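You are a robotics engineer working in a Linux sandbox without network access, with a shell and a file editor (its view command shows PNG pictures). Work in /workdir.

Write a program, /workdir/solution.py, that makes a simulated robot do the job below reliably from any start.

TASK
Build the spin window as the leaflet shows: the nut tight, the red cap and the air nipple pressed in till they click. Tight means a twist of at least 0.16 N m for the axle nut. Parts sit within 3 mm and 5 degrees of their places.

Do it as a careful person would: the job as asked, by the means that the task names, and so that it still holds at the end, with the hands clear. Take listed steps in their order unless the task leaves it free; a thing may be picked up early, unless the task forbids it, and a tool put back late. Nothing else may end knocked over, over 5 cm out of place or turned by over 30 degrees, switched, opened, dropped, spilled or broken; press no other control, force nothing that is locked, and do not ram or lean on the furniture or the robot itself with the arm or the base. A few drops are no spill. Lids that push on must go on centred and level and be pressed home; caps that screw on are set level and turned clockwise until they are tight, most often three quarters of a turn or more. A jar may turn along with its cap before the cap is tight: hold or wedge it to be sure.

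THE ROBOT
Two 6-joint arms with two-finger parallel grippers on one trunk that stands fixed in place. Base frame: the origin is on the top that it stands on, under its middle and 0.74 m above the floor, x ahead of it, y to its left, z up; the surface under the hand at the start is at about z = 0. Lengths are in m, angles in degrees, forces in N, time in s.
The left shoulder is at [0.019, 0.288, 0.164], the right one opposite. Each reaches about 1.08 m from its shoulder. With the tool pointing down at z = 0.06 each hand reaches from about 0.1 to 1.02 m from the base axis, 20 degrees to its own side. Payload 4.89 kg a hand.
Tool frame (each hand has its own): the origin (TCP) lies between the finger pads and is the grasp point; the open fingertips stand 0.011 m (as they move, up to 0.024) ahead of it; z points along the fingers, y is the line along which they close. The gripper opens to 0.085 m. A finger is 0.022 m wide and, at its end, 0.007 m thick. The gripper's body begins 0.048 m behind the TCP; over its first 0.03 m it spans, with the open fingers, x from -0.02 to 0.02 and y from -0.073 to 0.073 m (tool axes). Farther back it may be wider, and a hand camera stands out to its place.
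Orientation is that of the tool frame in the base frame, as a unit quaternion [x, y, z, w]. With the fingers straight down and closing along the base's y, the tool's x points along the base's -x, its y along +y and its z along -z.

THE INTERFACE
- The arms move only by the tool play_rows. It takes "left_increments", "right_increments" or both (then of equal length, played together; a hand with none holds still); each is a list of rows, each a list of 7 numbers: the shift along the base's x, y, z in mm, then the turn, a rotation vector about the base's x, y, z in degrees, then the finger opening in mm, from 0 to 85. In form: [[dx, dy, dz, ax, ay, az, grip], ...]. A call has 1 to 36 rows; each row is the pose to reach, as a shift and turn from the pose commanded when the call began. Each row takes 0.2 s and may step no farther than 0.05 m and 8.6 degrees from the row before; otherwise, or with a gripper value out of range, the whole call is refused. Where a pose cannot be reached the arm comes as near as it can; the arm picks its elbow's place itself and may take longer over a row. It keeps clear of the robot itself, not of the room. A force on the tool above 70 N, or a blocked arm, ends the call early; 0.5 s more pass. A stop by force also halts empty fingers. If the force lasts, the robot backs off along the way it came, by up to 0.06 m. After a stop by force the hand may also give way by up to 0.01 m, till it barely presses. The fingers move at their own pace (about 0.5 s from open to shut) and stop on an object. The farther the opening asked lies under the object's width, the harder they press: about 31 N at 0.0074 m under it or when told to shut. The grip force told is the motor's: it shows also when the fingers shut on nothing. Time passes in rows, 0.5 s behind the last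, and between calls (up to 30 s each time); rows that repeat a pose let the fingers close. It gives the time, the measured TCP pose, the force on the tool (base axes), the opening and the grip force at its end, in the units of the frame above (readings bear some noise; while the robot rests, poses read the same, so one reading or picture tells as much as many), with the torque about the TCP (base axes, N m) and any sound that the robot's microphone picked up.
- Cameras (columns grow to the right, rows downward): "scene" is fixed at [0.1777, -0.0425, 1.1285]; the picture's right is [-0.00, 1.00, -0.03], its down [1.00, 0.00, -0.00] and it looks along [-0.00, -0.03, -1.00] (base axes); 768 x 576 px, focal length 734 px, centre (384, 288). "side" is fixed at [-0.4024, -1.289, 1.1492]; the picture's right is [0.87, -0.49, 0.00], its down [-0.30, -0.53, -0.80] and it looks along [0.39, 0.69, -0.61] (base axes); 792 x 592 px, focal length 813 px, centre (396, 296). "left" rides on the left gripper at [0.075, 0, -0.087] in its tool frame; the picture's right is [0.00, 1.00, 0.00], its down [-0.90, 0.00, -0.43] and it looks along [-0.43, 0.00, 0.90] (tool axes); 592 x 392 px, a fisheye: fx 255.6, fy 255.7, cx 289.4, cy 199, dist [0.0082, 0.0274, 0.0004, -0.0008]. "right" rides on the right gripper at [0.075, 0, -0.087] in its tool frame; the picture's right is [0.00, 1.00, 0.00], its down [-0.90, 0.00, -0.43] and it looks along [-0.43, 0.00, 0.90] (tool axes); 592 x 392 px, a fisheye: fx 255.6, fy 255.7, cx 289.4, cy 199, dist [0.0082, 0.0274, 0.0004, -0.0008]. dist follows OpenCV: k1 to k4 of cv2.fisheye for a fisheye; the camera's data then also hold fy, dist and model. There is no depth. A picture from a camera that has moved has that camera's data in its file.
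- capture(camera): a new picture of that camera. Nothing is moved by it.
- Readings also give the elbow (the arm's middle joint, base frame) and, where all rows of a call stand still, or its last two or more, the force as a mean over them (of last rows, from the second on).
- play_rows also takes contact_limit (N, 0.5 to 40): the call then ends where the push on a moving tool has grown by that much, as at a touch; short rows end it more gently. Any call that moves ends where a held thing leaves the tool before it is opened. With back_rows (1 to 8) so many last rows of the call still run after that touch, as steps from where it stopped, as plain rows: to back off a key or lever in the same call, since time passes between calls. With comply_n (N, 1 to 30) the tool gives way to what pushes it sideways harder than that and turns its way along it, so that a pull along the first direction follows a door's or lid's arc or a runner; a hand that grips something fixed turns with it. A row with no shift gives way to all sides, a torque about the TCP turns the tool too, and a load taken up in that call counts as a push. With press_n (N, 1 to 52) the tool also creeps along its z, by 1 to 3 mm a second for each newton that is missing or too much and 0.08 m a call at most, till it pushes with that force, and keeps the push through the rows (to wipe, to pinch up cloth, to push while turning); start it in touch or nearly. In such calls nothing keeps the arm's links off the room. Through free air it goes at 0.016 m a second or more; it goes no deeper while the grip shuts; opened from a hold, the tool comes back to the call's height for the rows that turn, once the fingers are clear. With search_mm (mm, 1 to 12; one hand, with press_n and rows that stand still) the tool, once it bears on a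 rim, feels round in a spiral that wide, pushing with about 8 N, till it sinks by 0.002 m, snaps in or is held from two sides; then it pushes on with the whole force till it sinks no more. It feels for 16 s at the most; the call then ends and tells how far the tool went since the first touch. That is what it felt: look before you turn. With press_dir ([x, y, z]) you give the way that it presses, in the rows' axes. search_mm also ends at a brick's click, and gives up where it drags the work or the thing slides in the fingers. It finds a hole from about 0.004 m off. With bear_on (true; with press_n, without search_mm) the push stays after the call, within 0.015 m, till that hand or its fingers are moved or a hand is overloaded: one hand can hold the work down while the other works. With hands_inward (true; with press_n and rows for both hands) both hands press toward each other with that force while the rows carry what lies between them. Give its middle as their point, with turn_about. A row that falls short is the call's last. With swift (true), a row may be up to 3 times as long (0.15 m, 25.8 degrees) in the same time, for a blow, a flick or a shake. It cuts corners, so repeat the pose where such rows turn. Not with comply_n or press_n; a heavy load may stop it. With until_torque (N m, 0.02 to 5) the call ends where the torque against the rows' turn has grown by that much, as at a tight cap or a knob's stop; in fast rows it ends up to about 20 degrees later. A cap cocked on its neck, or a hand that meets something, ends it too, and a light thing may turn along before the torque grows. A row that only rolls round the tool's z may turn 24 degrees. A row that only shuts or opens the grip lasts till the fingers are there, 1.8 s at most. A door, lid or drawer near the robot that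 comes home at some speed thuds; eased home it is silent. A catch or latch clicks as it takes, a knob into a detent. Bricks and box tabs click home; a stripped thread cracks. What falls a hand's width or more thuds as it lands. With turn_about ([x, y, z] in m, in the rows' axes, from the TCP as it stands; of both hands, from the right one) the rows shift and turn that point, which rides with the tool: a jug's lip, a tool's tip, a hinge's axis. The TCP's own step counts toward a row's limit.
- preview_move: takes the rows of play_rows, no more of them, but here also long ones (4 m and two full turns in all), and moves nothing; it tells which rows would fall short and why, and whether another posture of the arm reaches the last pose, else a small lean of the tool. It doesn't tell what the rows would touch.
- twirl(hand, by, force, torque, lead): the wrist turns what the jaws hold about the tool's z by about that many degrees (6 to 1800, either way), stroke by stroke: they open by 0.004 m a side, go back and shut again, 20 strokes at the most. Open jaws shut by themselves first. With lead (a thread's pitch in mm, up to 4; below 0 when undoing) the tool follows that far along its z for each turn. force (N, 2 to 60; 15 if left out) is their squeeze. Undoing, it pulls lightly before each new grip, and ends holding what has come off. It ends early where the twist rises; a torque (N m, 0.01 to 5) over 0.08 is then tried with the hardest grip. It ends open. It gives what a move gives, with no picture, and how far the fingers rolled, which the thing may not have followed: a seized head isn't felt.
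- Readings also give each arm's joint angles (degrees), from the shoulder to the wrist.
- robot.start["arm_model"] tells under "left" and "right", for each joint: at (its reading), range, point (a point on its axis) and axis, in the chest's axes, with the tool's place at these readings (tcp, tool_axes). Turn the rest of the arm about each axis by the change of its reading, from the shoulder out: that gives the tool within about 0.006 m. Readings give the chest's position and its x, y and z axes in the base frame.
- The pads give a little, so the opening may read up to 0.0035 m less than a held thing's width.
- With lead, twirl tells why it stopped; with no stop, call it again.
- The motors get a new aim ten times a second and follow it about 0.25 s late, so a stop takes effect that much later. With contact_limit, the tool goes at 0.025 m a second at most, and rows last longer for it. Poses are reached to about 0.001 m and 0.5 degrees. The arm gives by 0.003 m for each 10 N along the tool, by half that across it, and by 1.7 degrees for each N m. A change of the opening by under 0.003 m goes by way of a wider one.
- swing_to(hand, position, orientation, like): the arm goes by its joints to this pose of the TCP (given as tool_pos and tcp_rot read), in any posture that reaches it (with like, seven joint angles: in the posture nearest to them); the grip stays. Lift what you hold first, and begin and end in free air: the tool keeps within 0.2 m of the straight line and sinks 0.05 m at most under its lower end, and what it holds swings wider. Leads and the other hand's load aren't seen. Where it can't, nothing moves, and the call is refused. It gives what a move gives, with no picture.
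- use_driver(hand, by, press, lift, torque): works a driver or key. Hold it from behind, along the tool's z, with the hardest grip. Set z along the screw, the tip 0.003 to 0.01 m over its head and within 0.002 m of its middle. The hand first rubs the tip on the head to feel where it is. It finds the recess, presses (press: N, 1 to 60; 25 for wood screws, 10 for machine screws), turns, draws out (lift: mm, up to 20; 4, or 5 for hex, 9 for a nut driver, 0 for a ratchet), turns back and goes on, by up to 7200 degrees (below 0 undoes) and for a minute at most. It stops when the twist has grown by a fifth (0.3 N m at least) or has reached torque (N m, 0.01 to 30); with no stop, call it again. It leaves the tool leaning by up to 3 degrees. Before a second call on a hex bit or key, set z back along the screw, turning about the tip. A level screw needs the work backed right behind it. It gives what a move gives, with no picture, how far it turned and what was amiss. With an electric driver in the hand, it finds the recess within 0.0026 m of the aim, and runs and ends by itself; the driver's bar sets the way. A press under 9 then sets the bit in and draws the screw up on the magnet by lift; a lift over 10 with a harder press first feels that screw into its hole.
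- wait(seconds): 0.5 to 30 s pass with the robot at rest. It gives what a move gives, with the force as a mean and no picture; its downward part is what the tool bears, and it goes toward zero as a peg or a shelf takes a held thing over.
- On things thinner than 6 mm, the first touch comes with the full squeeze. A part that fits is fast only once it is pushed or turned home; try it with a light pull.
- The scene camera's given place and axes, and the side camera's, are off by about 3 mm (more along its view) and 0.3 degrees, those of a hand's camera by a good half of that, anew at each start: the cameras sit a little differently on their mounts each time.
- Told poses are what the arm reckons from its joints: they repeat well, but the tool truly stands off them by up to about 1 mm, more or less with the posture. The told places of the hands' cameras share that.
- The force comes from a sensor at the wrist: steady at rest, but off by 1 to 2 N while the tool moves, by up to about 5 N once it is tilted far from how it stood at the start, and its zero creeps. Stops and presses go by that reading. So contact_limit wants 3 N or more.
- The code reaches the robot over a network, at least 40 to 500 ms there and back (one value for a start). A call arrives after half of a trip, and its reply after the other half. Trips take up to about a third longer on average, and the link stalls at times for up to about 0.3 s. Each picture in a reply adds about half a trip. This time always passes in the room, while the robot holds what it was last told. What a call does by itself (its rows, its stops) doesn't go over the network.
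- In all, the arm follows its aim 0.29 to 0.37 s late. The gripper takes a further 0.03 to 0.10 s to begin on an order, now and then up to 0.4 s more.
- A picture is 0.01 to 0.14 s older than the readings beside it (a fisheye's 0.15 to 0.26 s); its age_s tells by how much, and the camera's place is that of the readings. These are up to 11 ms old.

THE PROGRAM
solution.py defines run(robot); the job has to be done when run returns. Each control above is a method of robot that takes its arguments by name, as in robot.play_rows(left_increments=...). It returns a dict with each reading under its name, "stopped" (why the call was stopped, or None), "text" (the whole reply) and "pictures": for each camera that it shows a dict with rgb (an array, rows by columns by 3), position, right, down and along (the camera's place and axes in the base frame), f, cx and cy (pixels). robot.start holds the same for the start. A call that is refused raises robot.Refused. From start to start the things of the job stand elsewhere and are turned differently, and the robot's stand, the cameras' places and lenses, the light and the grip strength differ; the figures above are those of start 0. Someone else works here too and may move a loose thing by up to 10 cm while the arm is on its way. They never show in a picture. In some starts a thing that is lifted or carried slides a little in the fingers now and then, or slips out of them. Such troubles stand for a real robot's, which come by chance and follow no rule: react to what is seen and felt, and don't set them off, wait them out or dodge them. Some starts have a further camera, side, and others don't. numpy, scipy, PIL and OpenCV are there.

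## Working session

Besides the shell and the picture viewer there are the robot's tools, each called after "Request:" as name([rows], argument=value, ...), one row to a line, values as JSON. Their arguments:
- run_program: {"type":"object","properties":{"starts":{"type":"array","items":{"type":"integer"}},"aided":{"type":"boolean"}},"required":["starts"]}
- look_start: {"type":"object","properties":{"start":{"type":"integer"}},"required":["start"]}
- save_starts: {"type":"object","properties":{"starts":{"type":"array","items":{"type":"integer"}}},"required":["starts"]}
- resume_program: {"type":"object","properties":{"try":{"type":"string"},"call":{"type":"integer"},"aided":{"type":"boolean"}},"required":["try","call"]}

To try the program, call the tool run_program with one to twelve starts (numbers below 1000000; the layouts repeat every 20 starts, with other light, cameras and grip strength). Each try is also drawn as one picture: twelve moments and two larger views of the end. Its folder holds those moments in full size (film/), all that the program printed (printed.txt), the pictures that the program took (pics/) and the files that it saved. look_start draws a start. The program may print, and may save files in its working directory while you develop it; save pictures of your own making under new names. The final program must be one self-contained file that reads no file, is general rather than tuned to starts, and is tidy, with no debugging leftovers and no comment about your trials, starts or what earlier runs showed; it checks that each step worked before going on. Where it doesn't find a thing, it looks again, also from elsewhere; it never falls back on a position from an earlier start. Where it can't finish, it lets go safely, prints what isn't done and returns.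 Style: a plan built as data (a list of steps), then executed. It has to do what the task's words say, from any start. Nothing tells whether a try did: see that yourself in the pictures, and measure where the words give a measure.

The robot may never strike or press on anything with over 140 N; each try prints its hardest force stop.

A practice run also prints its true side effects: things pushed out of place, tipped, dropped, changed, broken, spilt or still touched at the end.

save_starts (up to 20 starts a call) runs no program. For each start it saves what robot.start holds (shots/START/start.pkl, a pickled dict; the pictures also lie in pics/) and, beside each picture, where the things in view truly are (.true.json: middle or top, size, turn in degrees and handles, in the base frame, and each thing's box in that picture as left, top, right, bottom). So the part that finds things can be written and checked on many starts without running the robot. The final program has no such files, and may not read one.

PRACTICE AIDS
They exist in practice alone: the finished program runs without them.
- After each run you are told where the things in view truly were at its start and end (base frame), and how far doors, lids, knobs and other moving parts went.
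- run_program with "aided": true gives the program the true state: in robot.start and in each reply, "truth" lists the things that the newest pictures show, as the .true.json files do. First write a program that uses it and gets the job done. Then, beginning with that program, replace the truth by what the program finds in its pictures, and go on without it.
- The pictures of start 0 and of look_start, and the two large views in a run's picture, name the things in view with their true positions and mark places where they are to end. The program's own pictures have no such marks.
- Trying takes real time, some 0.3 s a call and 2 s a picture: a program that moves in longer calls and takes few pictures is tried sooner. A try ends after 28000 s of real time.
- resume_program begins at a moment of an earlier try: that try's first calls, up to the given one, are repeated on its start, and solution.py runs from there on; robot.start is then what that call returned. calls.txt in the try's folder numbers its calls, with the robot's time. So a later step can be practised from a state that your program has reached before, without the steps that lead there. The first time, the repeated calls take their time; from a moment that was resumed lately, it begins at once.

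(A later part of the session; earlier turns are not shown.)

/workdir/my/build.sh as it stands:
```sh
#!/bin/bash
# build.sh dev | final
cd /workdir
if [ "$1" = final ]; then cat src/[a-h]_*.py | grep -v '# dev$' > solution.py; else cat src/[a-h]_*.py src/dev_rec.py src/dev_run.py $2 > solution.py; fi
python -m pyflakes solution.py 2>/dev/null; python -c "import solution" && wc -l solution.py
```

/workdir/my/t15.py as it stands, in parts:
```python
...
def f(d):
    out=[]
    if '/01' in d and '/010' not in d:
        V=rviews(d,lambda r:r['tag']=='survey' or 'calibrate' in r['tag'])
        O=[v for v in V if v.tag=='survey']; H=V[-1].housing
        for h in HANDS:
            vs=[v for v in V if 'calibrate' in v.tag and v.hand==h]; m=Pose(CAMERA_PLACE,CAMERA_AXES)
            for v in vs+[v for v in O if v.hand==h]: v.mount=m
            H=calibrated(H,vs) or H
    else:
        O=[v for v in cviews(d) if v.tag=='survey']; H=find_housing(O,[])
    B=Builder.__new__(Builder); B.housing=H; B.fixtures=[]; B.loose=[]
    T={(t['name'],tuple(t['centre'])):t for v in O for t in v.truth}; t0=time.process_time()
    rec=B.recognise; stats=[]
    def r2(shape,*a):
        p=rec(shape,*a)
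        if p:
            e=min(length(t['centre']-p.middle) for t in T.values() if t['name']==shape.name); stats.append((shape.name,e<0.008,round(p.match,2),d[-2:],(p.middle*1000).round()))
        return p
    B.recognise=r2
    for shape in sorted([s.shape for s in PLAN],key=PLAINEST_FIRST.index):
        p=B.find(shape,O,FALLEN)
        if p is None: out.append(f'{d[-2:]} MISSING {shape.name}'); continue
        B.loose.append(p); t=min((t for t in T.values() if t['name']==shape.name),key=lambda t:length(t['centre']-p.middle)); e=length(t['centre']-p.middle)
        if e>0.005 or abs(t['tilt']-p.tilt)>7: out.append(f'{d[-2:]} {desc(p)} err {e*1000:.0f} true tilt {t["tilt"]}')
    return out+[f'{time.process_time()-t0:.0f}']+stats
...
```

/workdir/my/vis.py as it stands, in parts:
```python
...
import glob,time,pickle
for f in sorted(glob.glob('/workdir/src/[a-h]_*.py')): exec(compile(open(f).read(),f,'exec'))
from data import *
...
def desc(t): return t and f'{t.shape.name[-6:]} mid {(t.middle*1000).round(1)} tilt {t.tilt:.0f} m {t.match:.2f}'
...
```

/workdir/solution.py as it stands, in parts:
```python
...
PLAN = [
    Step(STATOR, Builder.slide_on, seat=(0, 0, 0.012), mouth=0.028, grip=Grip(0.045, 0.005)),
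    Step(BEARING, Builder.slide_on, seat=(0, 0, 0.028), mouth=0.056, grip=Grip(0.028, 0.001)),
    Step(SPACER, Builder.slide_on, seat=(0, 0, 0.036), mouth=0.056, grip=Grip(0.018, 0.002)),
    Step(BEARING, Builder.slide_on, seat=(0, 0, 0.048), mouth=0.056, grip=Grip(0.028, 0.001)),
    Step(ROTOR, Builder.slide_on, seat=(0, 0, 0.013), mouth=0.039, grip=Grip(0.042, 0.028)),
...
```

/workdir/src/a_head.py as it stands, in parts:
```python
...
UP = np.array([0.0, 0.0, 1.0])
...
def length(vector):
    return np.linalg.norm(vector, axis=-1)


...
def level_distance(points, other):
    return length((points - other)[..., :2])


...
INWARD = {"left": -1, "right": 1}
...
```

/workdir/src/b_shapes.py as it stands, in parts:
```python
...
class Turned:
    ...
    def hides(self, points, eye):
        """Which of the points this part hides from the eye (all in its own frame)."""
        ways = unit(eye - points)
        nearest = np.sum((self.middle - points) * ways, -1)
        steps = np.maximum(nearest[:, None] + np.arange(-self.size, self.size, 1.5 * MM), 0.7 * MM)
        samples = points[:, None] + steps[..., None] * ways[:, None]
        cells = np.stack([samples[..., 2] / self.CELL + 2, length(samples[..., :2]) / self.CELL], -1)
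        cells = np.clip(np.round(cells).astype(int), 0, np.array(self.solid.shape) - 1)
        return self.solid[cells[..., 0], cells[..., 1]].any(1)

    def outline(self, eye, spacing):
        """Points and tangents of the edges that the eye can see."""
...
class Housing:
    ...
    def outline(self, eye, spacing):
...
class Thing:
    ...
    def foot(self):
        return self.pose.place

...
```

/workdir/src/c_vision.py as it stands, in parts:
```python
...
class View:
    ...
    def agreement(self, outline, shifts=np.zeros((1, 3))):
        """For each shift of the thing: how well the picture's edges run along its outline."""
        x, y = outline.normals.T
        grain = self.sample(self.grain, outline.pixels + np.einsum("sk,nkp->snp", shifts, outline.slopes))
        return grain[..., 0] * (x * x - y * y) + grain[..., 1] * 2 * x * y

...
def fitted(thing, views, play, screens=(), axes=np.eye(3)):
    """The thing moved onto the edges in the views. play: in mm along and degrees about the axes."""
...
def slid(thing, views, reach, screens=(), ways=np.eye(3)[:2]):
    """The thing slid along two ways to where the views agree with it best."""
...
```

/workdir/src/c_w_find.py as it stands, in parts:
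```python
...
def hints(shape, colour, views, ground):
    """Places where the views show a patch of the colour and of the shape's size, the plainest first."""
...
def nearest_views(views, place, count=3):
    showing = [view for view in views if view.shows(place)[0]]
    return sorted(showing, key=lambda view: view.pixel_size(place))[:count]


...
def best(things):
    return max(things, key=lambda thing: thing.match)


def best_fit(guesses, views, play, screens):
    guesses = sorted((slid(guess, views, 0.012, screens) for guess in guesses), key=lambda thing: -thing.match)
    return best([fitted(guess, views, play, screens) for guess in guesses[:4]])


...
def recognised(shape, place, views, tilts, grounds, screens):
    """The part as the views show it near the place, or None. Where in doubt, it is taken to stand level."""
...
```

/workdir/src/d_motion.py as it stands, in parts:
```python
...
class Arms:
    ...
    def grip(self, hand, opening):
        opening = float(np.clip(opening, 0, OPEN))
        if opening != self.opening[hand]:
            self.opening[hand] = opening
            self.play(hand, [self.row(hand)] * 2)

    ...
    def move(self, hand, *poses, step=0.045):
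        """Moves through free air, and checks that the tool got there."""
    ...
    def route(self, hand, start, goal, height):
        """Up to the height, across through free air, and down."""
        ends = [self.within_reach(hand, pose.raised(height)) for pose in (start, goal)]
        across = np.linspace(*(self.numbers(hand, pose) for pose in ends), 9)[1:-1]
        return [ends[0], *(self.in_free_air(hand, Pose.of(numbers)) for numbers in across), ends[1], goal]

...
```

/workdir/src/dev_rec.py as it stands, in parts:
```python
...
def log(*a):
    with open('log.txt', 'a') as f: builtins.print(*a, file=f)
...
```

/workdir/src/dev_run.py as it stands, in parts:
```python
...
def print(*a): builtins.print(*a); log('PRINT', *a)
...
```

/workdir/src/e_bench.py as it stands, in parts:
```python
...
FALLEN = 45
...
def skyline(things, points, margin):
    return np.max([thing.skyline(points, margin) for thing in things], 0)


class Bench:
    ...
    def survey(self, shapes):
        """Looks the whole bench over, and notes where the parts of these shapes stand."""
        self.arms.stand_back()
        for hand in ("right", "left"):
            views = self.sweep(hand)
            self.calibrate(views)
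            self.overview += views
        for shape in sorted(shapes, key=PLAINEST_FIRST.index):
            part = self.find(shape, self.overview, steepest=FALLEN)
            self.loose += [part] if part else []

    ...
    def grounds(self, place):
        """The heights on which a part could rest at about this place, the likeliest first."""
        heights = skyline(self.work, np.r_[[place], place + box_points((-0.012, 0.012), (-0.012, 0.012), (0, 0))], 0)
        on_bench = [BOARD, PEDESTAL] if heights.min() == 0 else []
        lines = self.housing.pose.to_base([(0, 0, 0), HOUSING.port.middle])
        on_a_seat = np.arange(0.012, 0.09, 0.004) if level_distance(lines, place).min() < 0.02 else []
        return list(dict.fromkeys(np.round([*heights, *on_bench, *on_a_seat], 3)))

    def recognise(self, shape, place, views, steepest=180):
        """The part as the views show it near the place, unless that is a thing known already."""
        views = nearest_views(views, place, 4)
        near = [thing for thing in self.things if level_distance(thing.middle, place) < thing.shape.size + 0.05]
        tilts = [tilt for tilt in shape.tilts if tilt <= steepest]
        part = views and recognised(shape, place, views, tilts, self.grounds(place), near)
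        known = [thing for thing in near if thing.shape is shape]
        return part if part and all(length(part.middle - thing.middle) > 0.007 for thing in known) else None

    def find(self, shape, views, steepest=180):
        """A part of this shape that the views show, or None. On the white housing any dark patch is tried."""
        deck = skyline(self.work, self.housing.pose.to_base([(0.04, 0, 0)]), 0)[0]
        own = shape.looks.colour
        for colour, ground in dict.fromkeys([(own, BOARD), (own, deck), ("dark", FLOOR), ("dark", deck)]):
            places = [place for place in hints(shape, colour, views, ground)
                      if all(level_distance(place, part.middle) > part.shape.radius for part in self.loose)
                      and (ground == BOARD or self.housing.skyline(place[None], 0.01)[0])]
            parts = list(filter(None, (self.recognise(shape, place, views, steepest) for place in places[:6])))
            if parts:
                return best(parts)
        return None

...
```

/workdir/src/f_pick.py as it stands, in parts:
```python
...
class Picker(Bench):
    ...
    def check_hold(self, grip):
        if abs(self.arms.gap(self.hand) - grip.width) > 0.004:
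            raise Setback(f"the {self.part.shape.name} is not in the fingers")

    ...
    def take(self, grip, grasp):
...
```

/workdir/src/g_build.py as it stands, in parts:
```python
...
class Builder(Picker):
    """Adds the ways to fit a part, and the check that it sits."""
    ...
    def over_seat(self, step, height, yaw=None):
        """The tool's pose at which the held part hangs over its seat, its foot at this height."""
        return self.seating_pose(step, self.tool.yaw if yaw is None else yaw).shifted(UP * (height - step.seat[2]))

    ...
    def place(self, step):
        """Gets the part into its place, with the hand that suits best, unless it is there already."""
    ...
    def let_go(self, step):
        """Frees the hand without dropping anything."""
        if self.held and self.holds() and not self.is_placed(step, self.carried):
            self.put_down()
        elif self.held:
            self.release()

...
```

```bash
cd /workdir; python - <<'E'
def sub(p,a,b):
    p='/workdir/src/'+p; s=open(p).read(); assert a in s,(p,a); open(p,'w').write(s.replace(a,b))
sub('a_head.py','return np.linalg.norm(vector, axis=-1)','return np.sqrt(np.einsum("...k,...k", vector, vector))')
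sub('c_vision.py','np.einsum("sk,nkp->snp", shifts, outline.slopes)','np.tensordot(shifts, outline.slopes, (1, 1))')
sub('b_shapes.py','''        samples = points[:, None] + steps[..., None] * ways[:, None]
        cells = np.stack([samples[..., 2] / self.CELL + 2, length(samples[..., :2]) / self.CELL], -1)
        cells = np.clip(np.round(cells).astype(int), 0, np.array(self.solid.shape) - 1)
        return self.solid[cells[..., 0], cells[..., 1]].any(1)
''','''        x, y, z = (points.T[..., None] + steps * ways.T[..., None]) / self.CELL
        cells = (z + 2.5).astype(int), (np.sqrt(x * x + y * y) + 0.5).astype(int)
        return self.solid.take(np.ravel_multi_index(cells, self.solid.shape, mode="clip")).any(1)
''')
sub('c_w_find.py','''    guesses = sorted((slid(guess, views, 0.012, screens) for guess in guesses), key=lambda thing: -thing.match)
    return best([fitted(guess, views, play, screens) for guess in guesses[:4]])''','''    """Sifts the guesses by the first view, then by all views, and fits the few that are left."""
    guesses = sorted(guesses, key=lambda guess: -slid(guess, views[:1], 0.012, screens).match)[:10]
    guesses = sorted((slid(guess, views, 0.012, screens) for guess in guesses), key=lambda guess: -guess.match)[:3]
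    return best([fitted(guess, views, play, screens) for guess in guesses])''')
sub('e_bench.py','steepest=FALLEN)','steepest=20)')
E
sed -i 's/O,FALLEN/O,20/' my/t15.py; python my/t15.py p 2>&1| head -1; (python my/t15.py | sed 's/np.float[0-9]*//g; s/array//g' > my/t15.out 2>&1 &) ; sleep 540; cat my/t15.out
```

```text
['15']
13; 12; 12; 13; 12; 14; 11; 12; 13; 13; 12; 12; 13; 14; 26 stator mid [365.  426.3  15. ] tilt 0 m 0.50 err 9 true tilt 0; 10; 14; 12; 11; 13; 11; 11; 13; 13; 12; 32 stator mid [297.7 434.2  15. ] tilt 0 m 0.46 err 8 true tilt 0; 14; 13
motor stator true min [(0.42), (0.46), (0.49)] false [((0.5), '26', ([365., 426.,  15.])), ((0.46), '32', ([298., 434.,  15.]))]
ball bearing true min [(0.72), (0.72), (0.72)] false [((0.7), '43', ([ 468., -110.,    7.])), ((0.7), '43', ([ 468., -110.,    7.]))]
bearing spacer true min [(0.66), (0.7), (0.71)] false []
rotor true min [(0.68), (0.7), (0.7)] false []
glass disc true min [(0.66), (0.7), (0.7)] false []
axle nut true min [(0.63), (0.64), (0.65)] false []
hub cap true min [(0.82), (0.82), (0.83)] false []
guard ring true min [(0.78), (0.79), (0.81)] false []
air nipple true min [(0.31), (0.38), (0.4)] false []
```

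```bash
cd /workdir; cat > my/sub.py <<'E'
def sub(p,a,b):
    p='/workdir/src/'+p; s=open(p).read(); assert a in s,(p,a); open(p,'w').write(s.replace(a,b))
def between(p,a,b,new):
    p='/workdir/src/'+p; s=open(p).read(); i=s.index(a); j=s.index(b,i) if b else len(s); open(p,'w').write(s[:i]+new+s[j:])
E
cd my; python - <<'E'
from sub import *
between('e_bench.py','    def recognise','    def find(','''    def is_taken(self, place):
        """Whether one of the other loose parts is known to stand there."""
        return any(level_distance(place, part.middle) < min(part.shape.radius + 0.004, 0.03) for part in self.loose)

    def recognise(self, shape, place, views, steepest=180):
        """The part as the views show it near the place, unless that is a thing known already."""
        views = nearest_views(views, place, 4)
        near = [thing for thing in self.things if level_distance(thing.middle, place) < thing.shape.size + 0.05]
        tilts = [tilt for tilt in shape.tilts if tilt <= steepest]
        part = recognised(shape, place, views, tilts, self.grounds(place), near) if views else None
        if part is None or self.is_taken(part.middle):
            return None
        is_twin = any(thing.shape is shape and length(part.middle - thing.middle) < 0.007 for thing in self.built)
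        return None if is_twin else part

''')
sub('e_bench.py','''            places = [place for place in hints(shape, colour, views, ground)
                      if all(level_distance(place, part.middle) > part.shape.radius for part in self.loose)
                      and (''','''            places = [place for place in hints(shape, colour, views, ground) if not self.is_taken(place)
                      and (''')
E
cd ..; cat > src/dev_drop.py <<'E'

# ---- dev: lets go of parts on purpose, to practise the recovery
_carry0 = Builder.carry; _dropped = set()
def _carry(self, step):
    k = next(i for i, s in enumerate(PLAN) if s is step)
    if k in DROPS and k not in _dropped:
        _dropped.add(k); rng = np.random.default_rng([k, int(self.robot.start['pictures']['left']['f'] * 1000)])
        clear = skyline(self.work, self.housing.foot[None], 0.1)[0] + 0.014
        goal = self.over_seat(step, clear, 45 * INWARD[self.hand])
        way = self.arms.route(self.hand, self.tool, goal, goal.place[2])[:rng.choice([1, 3, 5, 6, 7, 8, 9])]
        self.arms.move(self.hand, *way, step=0.03)
        o = self.arms.opening[self.hand]; self.arms.grip(self.hand, o + 0.014); self.arms.grip(self.hand, o)
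        log('PRINT DROPPED', desc(self.carried)); self.check_hold(step.grip)
    return _carry0(self, step)
Builder.carry = _carry
_do0 = Builder.do
def _do(self, step):
    try: _do0(self, step)
    except Failure as e:
        print('GAVE UP', e); self.let_go(step)
Builder.do = _do
E
echo "DROPS = (6, 7, 9)" > /tmp/d.py; my/build.sh dev "src/dev_drop.py /tmp/d.py"
```

```text
1578 solution.py
```

Request:
run_program(starts=[60,62,65,68,70,72], aided=true)

```text
start 60: the program ran to its end; ended at 1475 s after 947 calls; force stops 0; side effects: none; picture: runs/013_start60/film.png
truly, at the start (base frame, m): window housing middle [0.272, -0.034, 0.036], turned -167.0 degrees; motor stator middle [0.089, 0.082, 0.007], turned -155.0 degrees; ball bearing middle [0.185, 0.125, 0.018], turned -90.0 degrees; bearing spacer middle [0.255, 0.125, 0.02], turned -90.0 degrees; ball bearing middle [0.185, 0.188, 0.018], turned -90.0 degrees; rotor middle [0.295, 0.363, 0.027], turned 38.0 degrees; glass disc middle [0.319, -0.247, 0.022], turned -93.0 degrees; guard ring middle [0.242, -0.45, 0.02], turned -123.0 degrees; axle nut middle [0.183, -0.2, 0.024], turned 44.0 degrees; hub cap middle [0.056, -0.16, 0.009], turned -66.0 degrees; air nipple middle [0.062, -0.061, 0.021], turned -80.0 degrees; leaflet middle [0.557, -0.079, 0.133], turned -86.0 degrees; blue t-shirt middle [0.519, -0.443, 0.044], its own corners (two of the hem, then the upper outer ends) [[0.518, -0.32, 0.002], [0.526, -0.462, 0.001], [0.423, -0.341, 0.001], [0.576, -0.371, 0.001]], the middle of its top edge [0.485, -0.58, 0.005], 13% lying open; grey t-shirt middle [0.514, 0.352, 0.054], its own corners (two of the hem, then the upper outer ends) [[0.485, 0.264, 0.002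], [0.503, 0.312, 0.001], [0.575, 0.249, 0.017], [0.557, 0.28, 0.005]], the middle of its top edge [0.519, 0.382, 0.098], 10% lying open; motor board middle [0.255, 0.185, 0.011], turned -90.0 degrees; glass board middle [0.266, -0.322, 0.01], turned -93.0 degrees
truly, at the end (base frame, m): window housing middle [0.272, -0.034, 0.036], turned -167.0 degrees; motor stator middle [0.292, -0.029, 0.019], turned -69.0 degrees; ball bearing middle [0.292, -0.029, 0.032], turned -106.0 degrees; bearing spacer middle [0.292, -0.029, 0.042], turned -116.0 degrees; ball bearing middle [0.292, -0.029, 0.052], turned -120.0 degrees; rotor middle [0.291, -0.029, 0.04], turned -12.0 degrees; glass disc middle [0.292, -0.029, 0.066], turned 17.0 degrees; guard ring middle [0.292, -0.03, 0.054], turned 132.0 degrees; axle nut middle [0.292, -0.029, 0.072], turned -65.0 degrees; hub cap middle [0.292, -0.029, 0.086], turned -176.0 degrees; air nipple middle [0.172, -0.08, 0.007], turned 171.0 degrees; grey t-shirt middle [0.514, 0.352, 0.054], its own corners (two of the hem, then the upper outer ends) [[0.485, 0.264, 0.002], [0.503, 0.312, 0.001], [0.575, 0.249, 0.017], [0.557, 0.28, 0.005]], the middle of its top edge [0.519, 0.382, 0.098], 10% lying open; motor board middle [0.255, 0.185, 0.011], turned -90.0 degrees; collet board middle [0.445, 0.325, 0.709], turned -90.0 degrees
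Trying again, as the motor stator is not in the fingers.
Trying again, as the motor stator was found elsewhere.
Trying again, as the axle nut is not in the fingers.
Trying again, as the axle nut was found elsewhere.
Trying again, as the axle nut has to be stood up and taken anew.
Trying again, as the right arm was stopped (stopped in row 8 (right hand): the held thing left the tool; the commanded pose is now the measured one).
Trying again, as the axle nut was found elsewhere.
Trying again, as the axle nut has to be stood up and taken anew.
Trying again, as the hub cap is not in the fingers.
Trying again, as the hub cap was found elsewhere.
Trying again, as the hub cap has to be stood up and taken anew.
Trying again, as the right arm was stopped (stopped in row 19 (right hand): the held thing left the tool; the commanded pose is now the measured one).
Trying again, as the guard ring was found elsewhere.
Trying again, as the air nipple is not in the fingers.
Trying again, as the air nipple was found elsewhere.
Trying again, as the fingers met something beside the air nipple.
Trying again, as the air nipple looks different from near by.
Trying again, as the air nipple looks different from near by.
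Trying again, as the air nipple looks different from near by.
Trying again, as the air nipple looks different from near by.
Trying again, as the fingers met something beside the air nipple.
Trying again, as the fingers met something beside the air nipple.
Trying again, as the air nipple looks different from near by.
GAVE UP the air nipple could not be fitted
The spin window is built.

start 62: the program ran to its end; ended at 1697 s after 1088 calls; force stops 0; side effects: none; picture: runs/013_start62/film.png
truly, at the start (base frame, m): window housing middle [0.23, -0.018, 0.036], turned 1.0 degrees; motor stator middle [0.188, 0.133, 0.007], turned -4.0 degrees; ball bearing middle [0.28, 0.132, 0.018], turned -92.0 degrees; bearing spacer middle [0.35, 0.13, 0.02], turned -92.0 degrees; ball bearing middle [0.282, 0.195, 0.018], turned -92.0 degrees; rotor middle [0.322, 0.265, 0.035], turned -68.0 degrees; glass disc middle [0.405, -0.242, 0.022], turned -90.0 degrees; guard ring middle [0.396, -0.462, 0.02], turned 54.0 degrees; axle nut middle [0.31, -0.199, 0.024], turned -56.0 degrees; hub cap middle [0.212, -0.33, 0.009], turned -102.0 degrees; air nipple middle [0.418, 0.091, 0.029], turned -108.0 degrees; grey t-shirt middle [0.614, 0.352, 0.054], its own corners (two of the hem, then the upper outer ends) [[0.585, 0.264, 0.002], [0.603, 0.312, 0.001], [0.675, 0.249, 0.017], [0.657, 0.28, 0.005]], the middle of its top edge [0.619, 0.382, 0.098], 10% lying open; leaflet middle [0.636, -0.029, 0.133], turned -97.0 degrees; blue t-shirt middle [0.619, -0.443, 0.044], its own corners (two of the hem, then the upper outer ends) [[0.618, -0.32, 0.002], [0.626, -0.462, 0.001], [0.523, -0.341, 0.001], [0.676, -0.371, 0.001]], the middle of its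 top edge [0.585, -0.579, 0.005], 13% lying open; motor board middle [0.352, 0.19, 0.011], turned -92.0 degrees; glass board middle [0.355, -0.32, 0.01], turned -90.0 degrees
truly, at the end (base frame, m): window housing middle [0.229, -0.019, 0.036], turned 1.0 degrees; motor stator middle [0.209, -0.019, 0.019], turned -14.0 degrees; ball bearing middle [0.209, -0.019, 0.032], turned -91.0 degrees; bearing spacer middle [0.209, -0.019, 0.042], turned -119.0 degrees; ball bearing middle [0.209, -0.019, 0.052], turned -134.0 degrees; rotor middle [0.213, 0.072, 0.024], turned 81.0 degrees; glass disc middle [0.209, -0.019, 0.034], turned -45.0 degrees; guard ring middle [0.209, -0.019, 0.054], turned 67.0 degrees; axle nut middle [0.209, -0.019, 0.072], turned 160.0 degrees; hub cap middle [0.209, -0.019, 0.086], turned -123.0 degrees; air nipple middle [0.303, -0.017, 0.041], turned -62.0 degrees; glass board middle [0.355, -0.32, 0.01], turned -90.0 degrees; blue t-shirt middle [0.619, -0.443, 0.044], its own corners (two of the hem, then the upper outer ends) [[0.618, -0.32, 0.002], [0.626, -0.462, 0.001], [0.523, -0.341, 0.001], [0.676, -0.371, 0.001]], the middle of its top edge [0.585, -0.579, 0.005], 13% lying open
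Trying again, as the left arm was stopped (stopped in row 12 (left hand): the held thing left the tool; the commanded pose is now the measured one).
Trying again, as the rotor was found elsewhere.
Trying again, as the rotor has to be stood up and taken anew.
Trying again, as the left arm was stopped (stopped in row 13 (left hand): the held thing left the tool; the commanded pose is now the measured one).
Trying again, as the rotor was found elsewhere.
Trying again, as the fingers met something beside the rotor.
Trying again, as the fingers met something beside the rotor.
Trying again, as the fingers met something beside the rotor.
Trying again, as the rotor was found elsewhere.
Trying again, as the rotor is not in the fingers.
GAVE UP the rotor could not be fitted
Trying again, as the glass disc is not seen on its seat.
Trying again, as the axle nut is not in the fingers.
Trying again, as the axle nut is not in the fingers.
Trying again, as the axle nut was found elsewhere.
Trying again, as the axle nut was found elsewhere.
Trying again, as the axle nut was found elsewhere.
Trying again, as the axle nut has to be stood up and taken anew.
Trying again, as the hub cap is not in the fingers.
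Trying again, as the air nipple is not in the fingers.
The spin window is built.

start 65: the program ran to its end; ended at 1483 s after 808 calls; force stops 0; side effects: none; picture: runs/013_start65/film.png
truly, at the start (base frame, m): window housing middle [0.283, -0.086, 0.036], turned -20.0 degrees; motor stator middle [0.082, 0.132, 0.007], turned -22.0 degrees; ball bearing middle [0.181, 0.078, 0.018], turned -92.0 degrees; bearing spacer middle [0.251, 0.075, 0.02], turned -92.0 degrees; ball bearing middle [0.184, 0.14, 0.018], turned -92.0 degrees; rotor middle [0.385, 0.096, 0.033], turned -107.0 degrees; glass disc middle [0.304, -0.303, 0.022], turned -94.0 degrees; guard ring middle [0.231, -0.465, 0.02], turned -92.0 degrees; axle nut middle [0.109, -0.107, 0.016], turned 1.0 degrees; hub cap middle [0.212, -0.256, 0.017], turned -58.0 degrees; air nipple middle [0.314, 0.097, 0.029], turned 20.0 degrees; leaflet middle [0.549, -0.083, 0.133], turned -95.0 degrees; blue t-shirt middle [0.519, -0.493, 0.044], its own corners (two of the hem, then the upper outer ends) [[0.518, -0.37, 0.002], [0.526, -0.512, 0.001], [0.423, -0.392, 0.001], [0.576, -0.422, 0.001]], the middle of its top edge [0.485, -0.63, 0.005], 13% lying open; grey t-shirt middle [0.514, 0.302, 0.054], its own corners (two of the hem, then the upper outer ends) [[0.485, 0.214, 0.002], [0.503, 0.262, 0.001], [0.576, 0.199, 0.017], [0.557, 0.229, 0.005]], the middle of its top edge [0.519, 0.331, 0.098], 10% lying open; glass board middle [0.248, -0.377, 0.01], turned -94.0 degrees; collet board middle [0.445, 0.275, 0.709], turned -90.0 degrees
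truly, at the end (base frame, m): window housing middle [0.282, -0.086, 0.036], turned -20.0 degrees; motor stator middle [0.264, -0.079, 0.019], turned -38.0 degrees; ball bearing middle [0.264, -0.079, 0.032], turned -120.0 degrees; bearing spacer middle [0.264, -0.079, 0.042], turned -99.0 degrees; ball bearing middle [0.264, -0.079, 0.052], turned -121.0 degrees; rotor middle [0.264, -0.079, 0.04], turned -150.0 degrees; glass disc middle [0.264, -0.078, 0.066], turned -36.0 degrees; guard ring middle [0.264, -0.079, 0.054], turned 43.0 degrees; axle nut middle [0.264, -0.079, 0.072], turned 134.0 degrees; hub cap middle [0.264, -0.079, 0.087], turned -15.0 degrees; air nipple middle [0.341, 0.25, 0.009], turned -35.0 degrees; grey t-shirt middle [0.514, 0.302, 0.054], its own corners (two of the hem, then the upper outer ends) [[0.485, 0.214, 0.002], [0.503, 0.262, 0.001], [0.575, 0.199, 0.016], [0.557, 0.229, 0.005]], the middle of its top edge [0.519, 0.331, 0.098], 10% lying open; motor board middle [0.254, 0.136, 0.011], turned -92.0 degrees
Trying again, as the axle nut is not in the fingers.
Trying again, as the axle nut was found elsewhere.
Trying again, as the axle nut has to be stood up and taken anew.
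Trying again, as the hub cap is not in the fingers.
Trying again, as the hub cap was found elsewhere.
Trying again, as the air nipple is not in the fingers.
Trying again, as the air nipple was found elsewhere.
Trying again, as the air nipple looks different from near by.
Trying again, as the air nipple looks different from near by.
Trying again, as the air nipple has to be stood up and taken anew.
Trying again, as the fingers met something beside the air nipple.
Trying again, as the air nipple looks different from near by.
Trying again, as the fingers met something beside the air nipple.
Trying again, as the air nipple looks different from near by.
Trying again, as the fingers met something beside the air nipple.
GAVE UP the air nipple could not be fitted
The spin window is built.

start 68: the program ran to its end; ended at 1457 s after 1005 calls; force stops 0; side effects: none; picture: runs/013_start68/film.png
truly, at the start (base frame, m): window housing middle [0.235, -0.05, 0.036], turned -90.0 degrees; motor stator middle [0.106, 0.051, 0.007], turned 127.0 degrees; ball bearing middle [0.185, 0.125, 0.018], turned -90.0 degrees; bearing spacer middle [0.255, 0.125, 0.02], turned -90.0 degrees; ball bearing middle [0.185, 0.188, 0.018], turned -90.0 degrees; rotor middle [0.139, 0.3, 0.032], turned -18.0 degrees; glass disc middle [0.172, -0.312, 0.016], turned 85.0 degrees; guard ring middle [0.306, -0.408, 0.02], turned -94.0 degrees; axle nut middle [0.395, 0.001, 0.016], turned -54.0 degrees; hub cap middle [0.122, -0.106, 0.009], turned -144.0 degrees; air nipple middle [0.41, 0.216, 0.021], turned -122.0 degrees; leaflet middle [0.556, -0.046, 0.133], turned -85.0 degrees; grey t-shirt middle [0.514, 0.352, 0.054], its own corners (two of the hem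, then the upper outer ends) [[0.485, 0.264, 0.002], [0.503, 0.312, 0.001], [0.576, 0.249, 0.017], [0.557, 0.279, 0.005]], the middle of its top edge [0.519, 0.381, 0.098], 10% lying open; motor board middle [0.255, 0.185, 0.011], turned -90.0 degrees; blue t-shirt middle [0.519, -0.443, 0.044], its own corners (two of the hem, then the upper outer ends) [[0.518, -0.32, 0.002], [0.526, -0.462, 0.001], [0.423, -0.342, 0.001], [0.576, -0.372, 0.001]], the middle of its top edge [0.485, -0.58, 0.005], 13% lying open; glass board middle [0.271, -0.341, 0.01], turned -94.0 degrees
truly, at the end (base frame, m): window housing middle [0.235, -0.05, 0.036], turned -90.0 degrees; motor stator middle [0.235, -0.03, 0.019], turned -160.0 degrees; ball bearing middle [0.235, -0.03, 0.032], turned -98.0 degrees; bearing spacer middle [0.235, -0.03, 0.042], turned -90.0 degrees; ball bearing middle [0.235, -0.03, 0.052], turned -119.0 degrees; rotor middle [0.235, -0.031, 0.04], turned -2.0 degrees; glass disc middle [0.234, -0.026, 0.076], turned 121.0 degrees; guard ring middle [0.235, -0.031, 0.062], turned 91.0 degrees; axle nut middle [0.428, -0.017, 0.012], turned -74.0 degrees; hub cap middle [0.226, 0.011, 0.061], turned 23.0 degrees; air nipple middle [0.255, 0.013, 0.061], turned -139.0 degrees; grey t-shirt middle [0.514, 0.352, 0.054], its own corners (two of the hem, then the upper outer ends) [[0.485, 0.264, 0.002], [0.503, 0.312, 0.001], [0.576, 0.249, 0.017], [0.557, 0.279, 0.005]], the middle of its top edge [0.519, 0.381, 0.098], 10% lying open; motor board middle [0.255, 0.185, 0.011], turned -90.0 degrees
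Trying again, as the right arm was stopped (stopped in row 13 (right hand): the held thing left the tool; the commanded pose is now the measured one).
Trying again, as the rotor was found elsewhere.
Trying again, as the axle nut is not in the fingers.
Trying again, as the axle nut was found elsewhere.
Trying again, as the axle nut was found elsewhere.
Trying again, as the axle nut was found elsewhere.
Trying again, as the axle nut was found elsewhere.
Trying again, as the axle nut was found elsewhere.
Trying again, as the axle nut was found elsewhere.
Trying again, as the axle nut is not in the fingers.
Trying again, as the axle nut is not in the fingers.
Trying again, as the axle nut is not in the fingers.
GAVE UP the axle nut could not be fitted
Trying again, as the hub cap is not in the fingers.
Trying again, as the hub cap was found elsewhere.
Trying again, as the hub cap did not click in.
Trying again, as the hub cap did not click in.
Trying again, as the hub cap did not click in.
Trying again, as the hub cap did not click in.
Trying again, as the hub cap did not click in.
Trying again, as the hub cap did not click in.
Trying again, as the hub cap did not click in.
Trying again, as the hub cap did not click in.
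GAVE UP the hub cap could not be fitted
Trying again, as the air nipple is not in the fingers.
GAVE UP the air nipple was not found
The spin window is built.

start 70: the program ran to its end; ended at 1470 s after 928 calls; force stops 0; side effects: none; picture: runs/013_start70/film.png
truly, at the start (base frame, m): window housing middle [0.321, -0.101, 0.036], turned 88.0 degrees; motor stator middle [0.347, 0.221, 0.015], turned 26.0 degrees; ball bearing middle [0.299, 0.064, 0.018], turned -87.0 degrees; bearing spacer middle [0.369, 0.068, 0.02], turned -87.0 degrees; ball bearing middle [0.296, 0.127, 0.018], turned -87.0 degrees; rotor middle [0.214, 0.198, 0.027], turned -171.0 degrees; glass disc middle [0.246, -0.446, 0.016], turned 96.0 degrees; guard ring middle [0.395, -0.437, 0.02], turned -90.0 degrees; axle nut middle [0.438, -0.312, 0.024], turned 171.0 degrees; hub cap middle [0.148, -0.247, 0.009], turned -18.0 degrees; air nipple middle [0.445, -0.019, 0.021], turned -154.0 degrees; leaflet middle [0.653, -0.126, 0.133], turned -87.0 degrees; blue t-shirt middle [0.619, -0.493, 0.044], its own corners (two of the hem, then the upper outer ends) [[0.618, -0.37, 0.002], [0.626, -0.512, 0.001], [0.523, -0.391, 0.001], [0.676, -0.421, 0.001]], the middle of its top edge [0.585, -0.629, 0.005], 13% lying open; glass board middle [0.355, -0.373, 0.01], turned -90.0 degrees; setting block middle [0.541, 0.015, 0.767], turned -90.0 degrees; motor board middle [0.366, 0.128, 0.011], turned -87.0 degrees
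truly, at the end (base frame, m): window housing middle [0.321, -0.101, 0.036], turned 88.0 degrees; motor stator middle [0.32, -0.121, 0.019], turned -56.0 degrees; ball bearing middle [0.32, -0.121, 0.052], turned -61.0 degrees; bearing spacer middle [0.32, -0.121, 0.042], turned -113.0 degrees; ball bearing middle [0.32, -0.121, 0.032], turned -107.0 degrees; rotor middle [0.32, -0.121, 0.04], turned -120.0 degrees; glass disc middle [0.32, -0.122, 0.066], turned 149.0 degrees; guard ring middle [0.32, -0.121, 0.054], turned -108.0 degrees; axle nut middle [0.32, -0.121, 0.072], turned -50.0 degrees; hub cap middle [0.165, -0.096, 0.009], turned -15.0 degrees; air nipple middle [0.324, -0.027, 0.041], turned -99.0 degrees; glass board middle [0.355, -0.373, 0.01], turned -90.0 degrees; blue t-shirt middle [0.619, -0.493, 0.044], its own corners (two of the hem, then the upper outer ends) [[0.618, -0.37, 0.002], [0.626, -0.512, 0.001], [0.523, -0.391, 0.001], [0.676, -0.421, 0.001]], the middle of its top edge [0.585, -0.629, 0.005], 13% lying open; leaflet middle [0.653, -0.126, 0.133], turned -87.0 degrees
Trying again, as the axle nut is not in the fingers.
Trying again, as the hub cap is not in the fingers.
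Trying again, as the hub cap was found elsewhere.
Trying again, as the hub cap did not go in.
Trying again, as the hub cap did not go in.
Trying again, as the hub cap did not go in.
Trying again, as the hub cap did not go in.
Trying again, as the hub cap did not go in.
Trying again, as the hub cap did not go in.
Trying again, as the hub cap did not go in.
Trying again, as the hub cap did not go in.
GAVE UP the hub cap could not be fitted
Trying again, as the air nipple is not in the fingers.
The spin window is built.

start 72: the program ran to its end; ended at 1665 s after 972 calls; force stops 0; side effects: none; picture: runs/013_start72/film.png
truly, at the start (base frame, m): window housing middle [0.312, 0.058, 0.036], turned 154.0 degrees; motor stator middle [0.296, 0.432, 0.007], turned 23.0 degrees; ball bearing middle [0.235, 0.225, 0.018], turned -90.0 degrees; bearing spacer middle [0.305, 0.225, 0.02], turned -90.0 degrees; ball bearing middle [0.235, 0.288, 0.018], turned -90.0 degrees; rotor middle [0.415, 0.379, 0.033], turned -139.0 degrees; glass disc middle [0.179, -0.284, 0.016], turned -13.0 degrees; guard ring middle [0.345, -0.253, 0.02], turned -94.0 degrees; axle nut middle [0.116, 0.131, 0.016], turned -124.0 degrees; hub cap middle [0.172, -0.111, 0.014], turned 56.0 degrees; air nipple middle [0.151, 0.226, 0.021], turned 137.0 degrees; leaflet middle [0.589, 0.031, 0.133], turned -90.0 degrees; grey t-shirt middle [0.564, 0.452, 0.054], its own corners (two of the hem, then the upper outer ends) [[0.535, 0.364, 0.002], [0.553, 0.412, 0.001], [0.626, 0.349, 0.017], [0.607, 0.379, 0.005]], the middle of its top edge [0.569, 0.481, 0.098], 10% lying open; motor board middle [0.305, 0.285, 0.011], turned -90.0 degrees; blue t-shirt middle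 [0.569, -0.343, 0.044], its own corners (two of the hem, then the upper outer ends) [[0.568, -0.22, 0.002], [0.576, -0.362, 0.001], [0.473, -0.242, 0.001], [0.626, -0.272, 0.001]], the middle of its top edge [0.535, -0.48, 0.005], 13% lying open
truly, at the end (base frame, m): window housing middle [0.312, 0.058, 0.036], turned 154.0 degrees; ball bearing middle [0.33, 0.049, 0.032], turned -96.0 degrees; bearing spacer middle [0.33, 0.049, 0.042], turned -109.0 degrees; ball bearing middle [0.33, 0.049, 0.052], turned -64.0 degrees; rotor middle [0.33, 0.048, 0.04], turned 152.0 degrees; glass disc middle [0.33, 0.048, 0.066], turned 53.0 degrees; guard ring middle [0.33, 0.049, 0.054], turned -68.0 degrees; axle nut middle [0.33, 0.049, 0.072], turned 167.0 degrees; hub cap middle [0.165, -0.022, 0.009], turned -56.0 degrees; air nipple middle [0.245, 0.09, 0.041], turned 179.0 degrees; blue t-shirt middle [0.569, -0.343, 0.044], its own corners (two of the hem, then the upper outer ends) [[0.568, -0.22, 0.002], [0.576, -0.362, 0.001], [0.473, -0.242, 0.001], [0.626, -0.272, 0.001]], the middle of its top edge [0.535, -0.48, 0.005], 13% lying open; glass board middle [0.3, -0.227, 0.01], turned -92.0 degrees
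Trying again, as the left arm was stopped (stopped in row 13 (left hand): the held thing left the tool; the commanded pose is now the measured one).
Trying again, as the rotor was found elsewhere.
Trying again, as the axle nut is not in the fingers.
Trying again, as the hub cap is not in the fingers.
Trying again, as the hub cap was found elsewhere.
Trying again, as the hub cap did not go in.
Trying again, as the hub cap did not go in.
Trying again, as the hub cap did not go in.
Trying again, as the hub cap did not go in.
Trying again, as the hub cap did not go in.
Trying again, as the hub cap did not go in.
Trying again, as the hub cap looks different from near by.
Trying again, as the hub cap did not go in.
GAVE UP the hub cap could not be fitted
Trying again, as the guard ring is not in the fingers.
Trying again, as the guard ring was found elsewhere.
Trying again, as the air nipple is not in the fingers.
The spin window is built.
```

```bash
cd /workdir; ls; ls src my runs | head -150; wc -l src/*; cat my/build.sh
```

```text
my
pics
runs
shots
solution.py
src
start0
my:
base0.py
build.sh
cam.py
data.py
gt.pkl
h.png
hm.py
hm2.py
leaf.png
m0.png
m1.png
m2.png
m3.png
m4.png
mkcache.py
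mkgt.py
mounts.pkl
o.png
o2.png
old1
sub.py
t1.py
t10.py
t11.py
t12.py
t13.py
t14.py
t15.out
t15.py
t2.py
t3.py
t4.py
t5.py
t6.py
t7.py
t8.py
t9.py
truth.py
vis.py

runs:
002_start19
003_start0
004_start0
005_start23
006_start3
007_start3
008_start3
009_start26
009_start38
010_start20
010_start21
010_start22
010_start24
010_start25
010_start27
010_start28
010_start30
010_start32
010_start33
011_start41
011_start43
012_start40
012_start42
012_start44
012_start45
012_start46
012_start47
012_start48
012_start49
012_start50
012_start51
012_start52
012_start58
013_start60
013_start62
013_start65
013_start68
013_start70
013_start72

src:
a_head.py
b_shapes.py
c_vision.py
c_w_find.py
d_motion.py
dev_collect.py
dev_drop.py
dev_rec.py
dev_run.py
e_bench.py
f_pick.py
g_build.py
h_plan.py
  143 src/a_head.py
  216 src/b_shapes.py
  236 src/c_vision.py
   96 src/c_w_find.py
  196 src/d_motion.py
   35 src/dev_collect.py
   21 src/dev_drop.py
   47 src/dev_rec.py
   37 src/dev_run.py
  163 src/e_bench.py
  168 src/f_pick.py
  200 src/g_build.py
   54 src/h_plan.py
 1612 total
#!/bin/bash
# build.sh dev | final
cd /workdir
if [ "$1" = final ]; then cat src/[a-h]_*.py | grep -v '# dev$' > solution.py; else cat src/[a-h]_*.py src/dev_rec.py src/dev_run.py $2 > solution.py; fi
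python -m pyflakes solution.py 2>/dev/null; python -c "import solution" && wc -l solution.py
```

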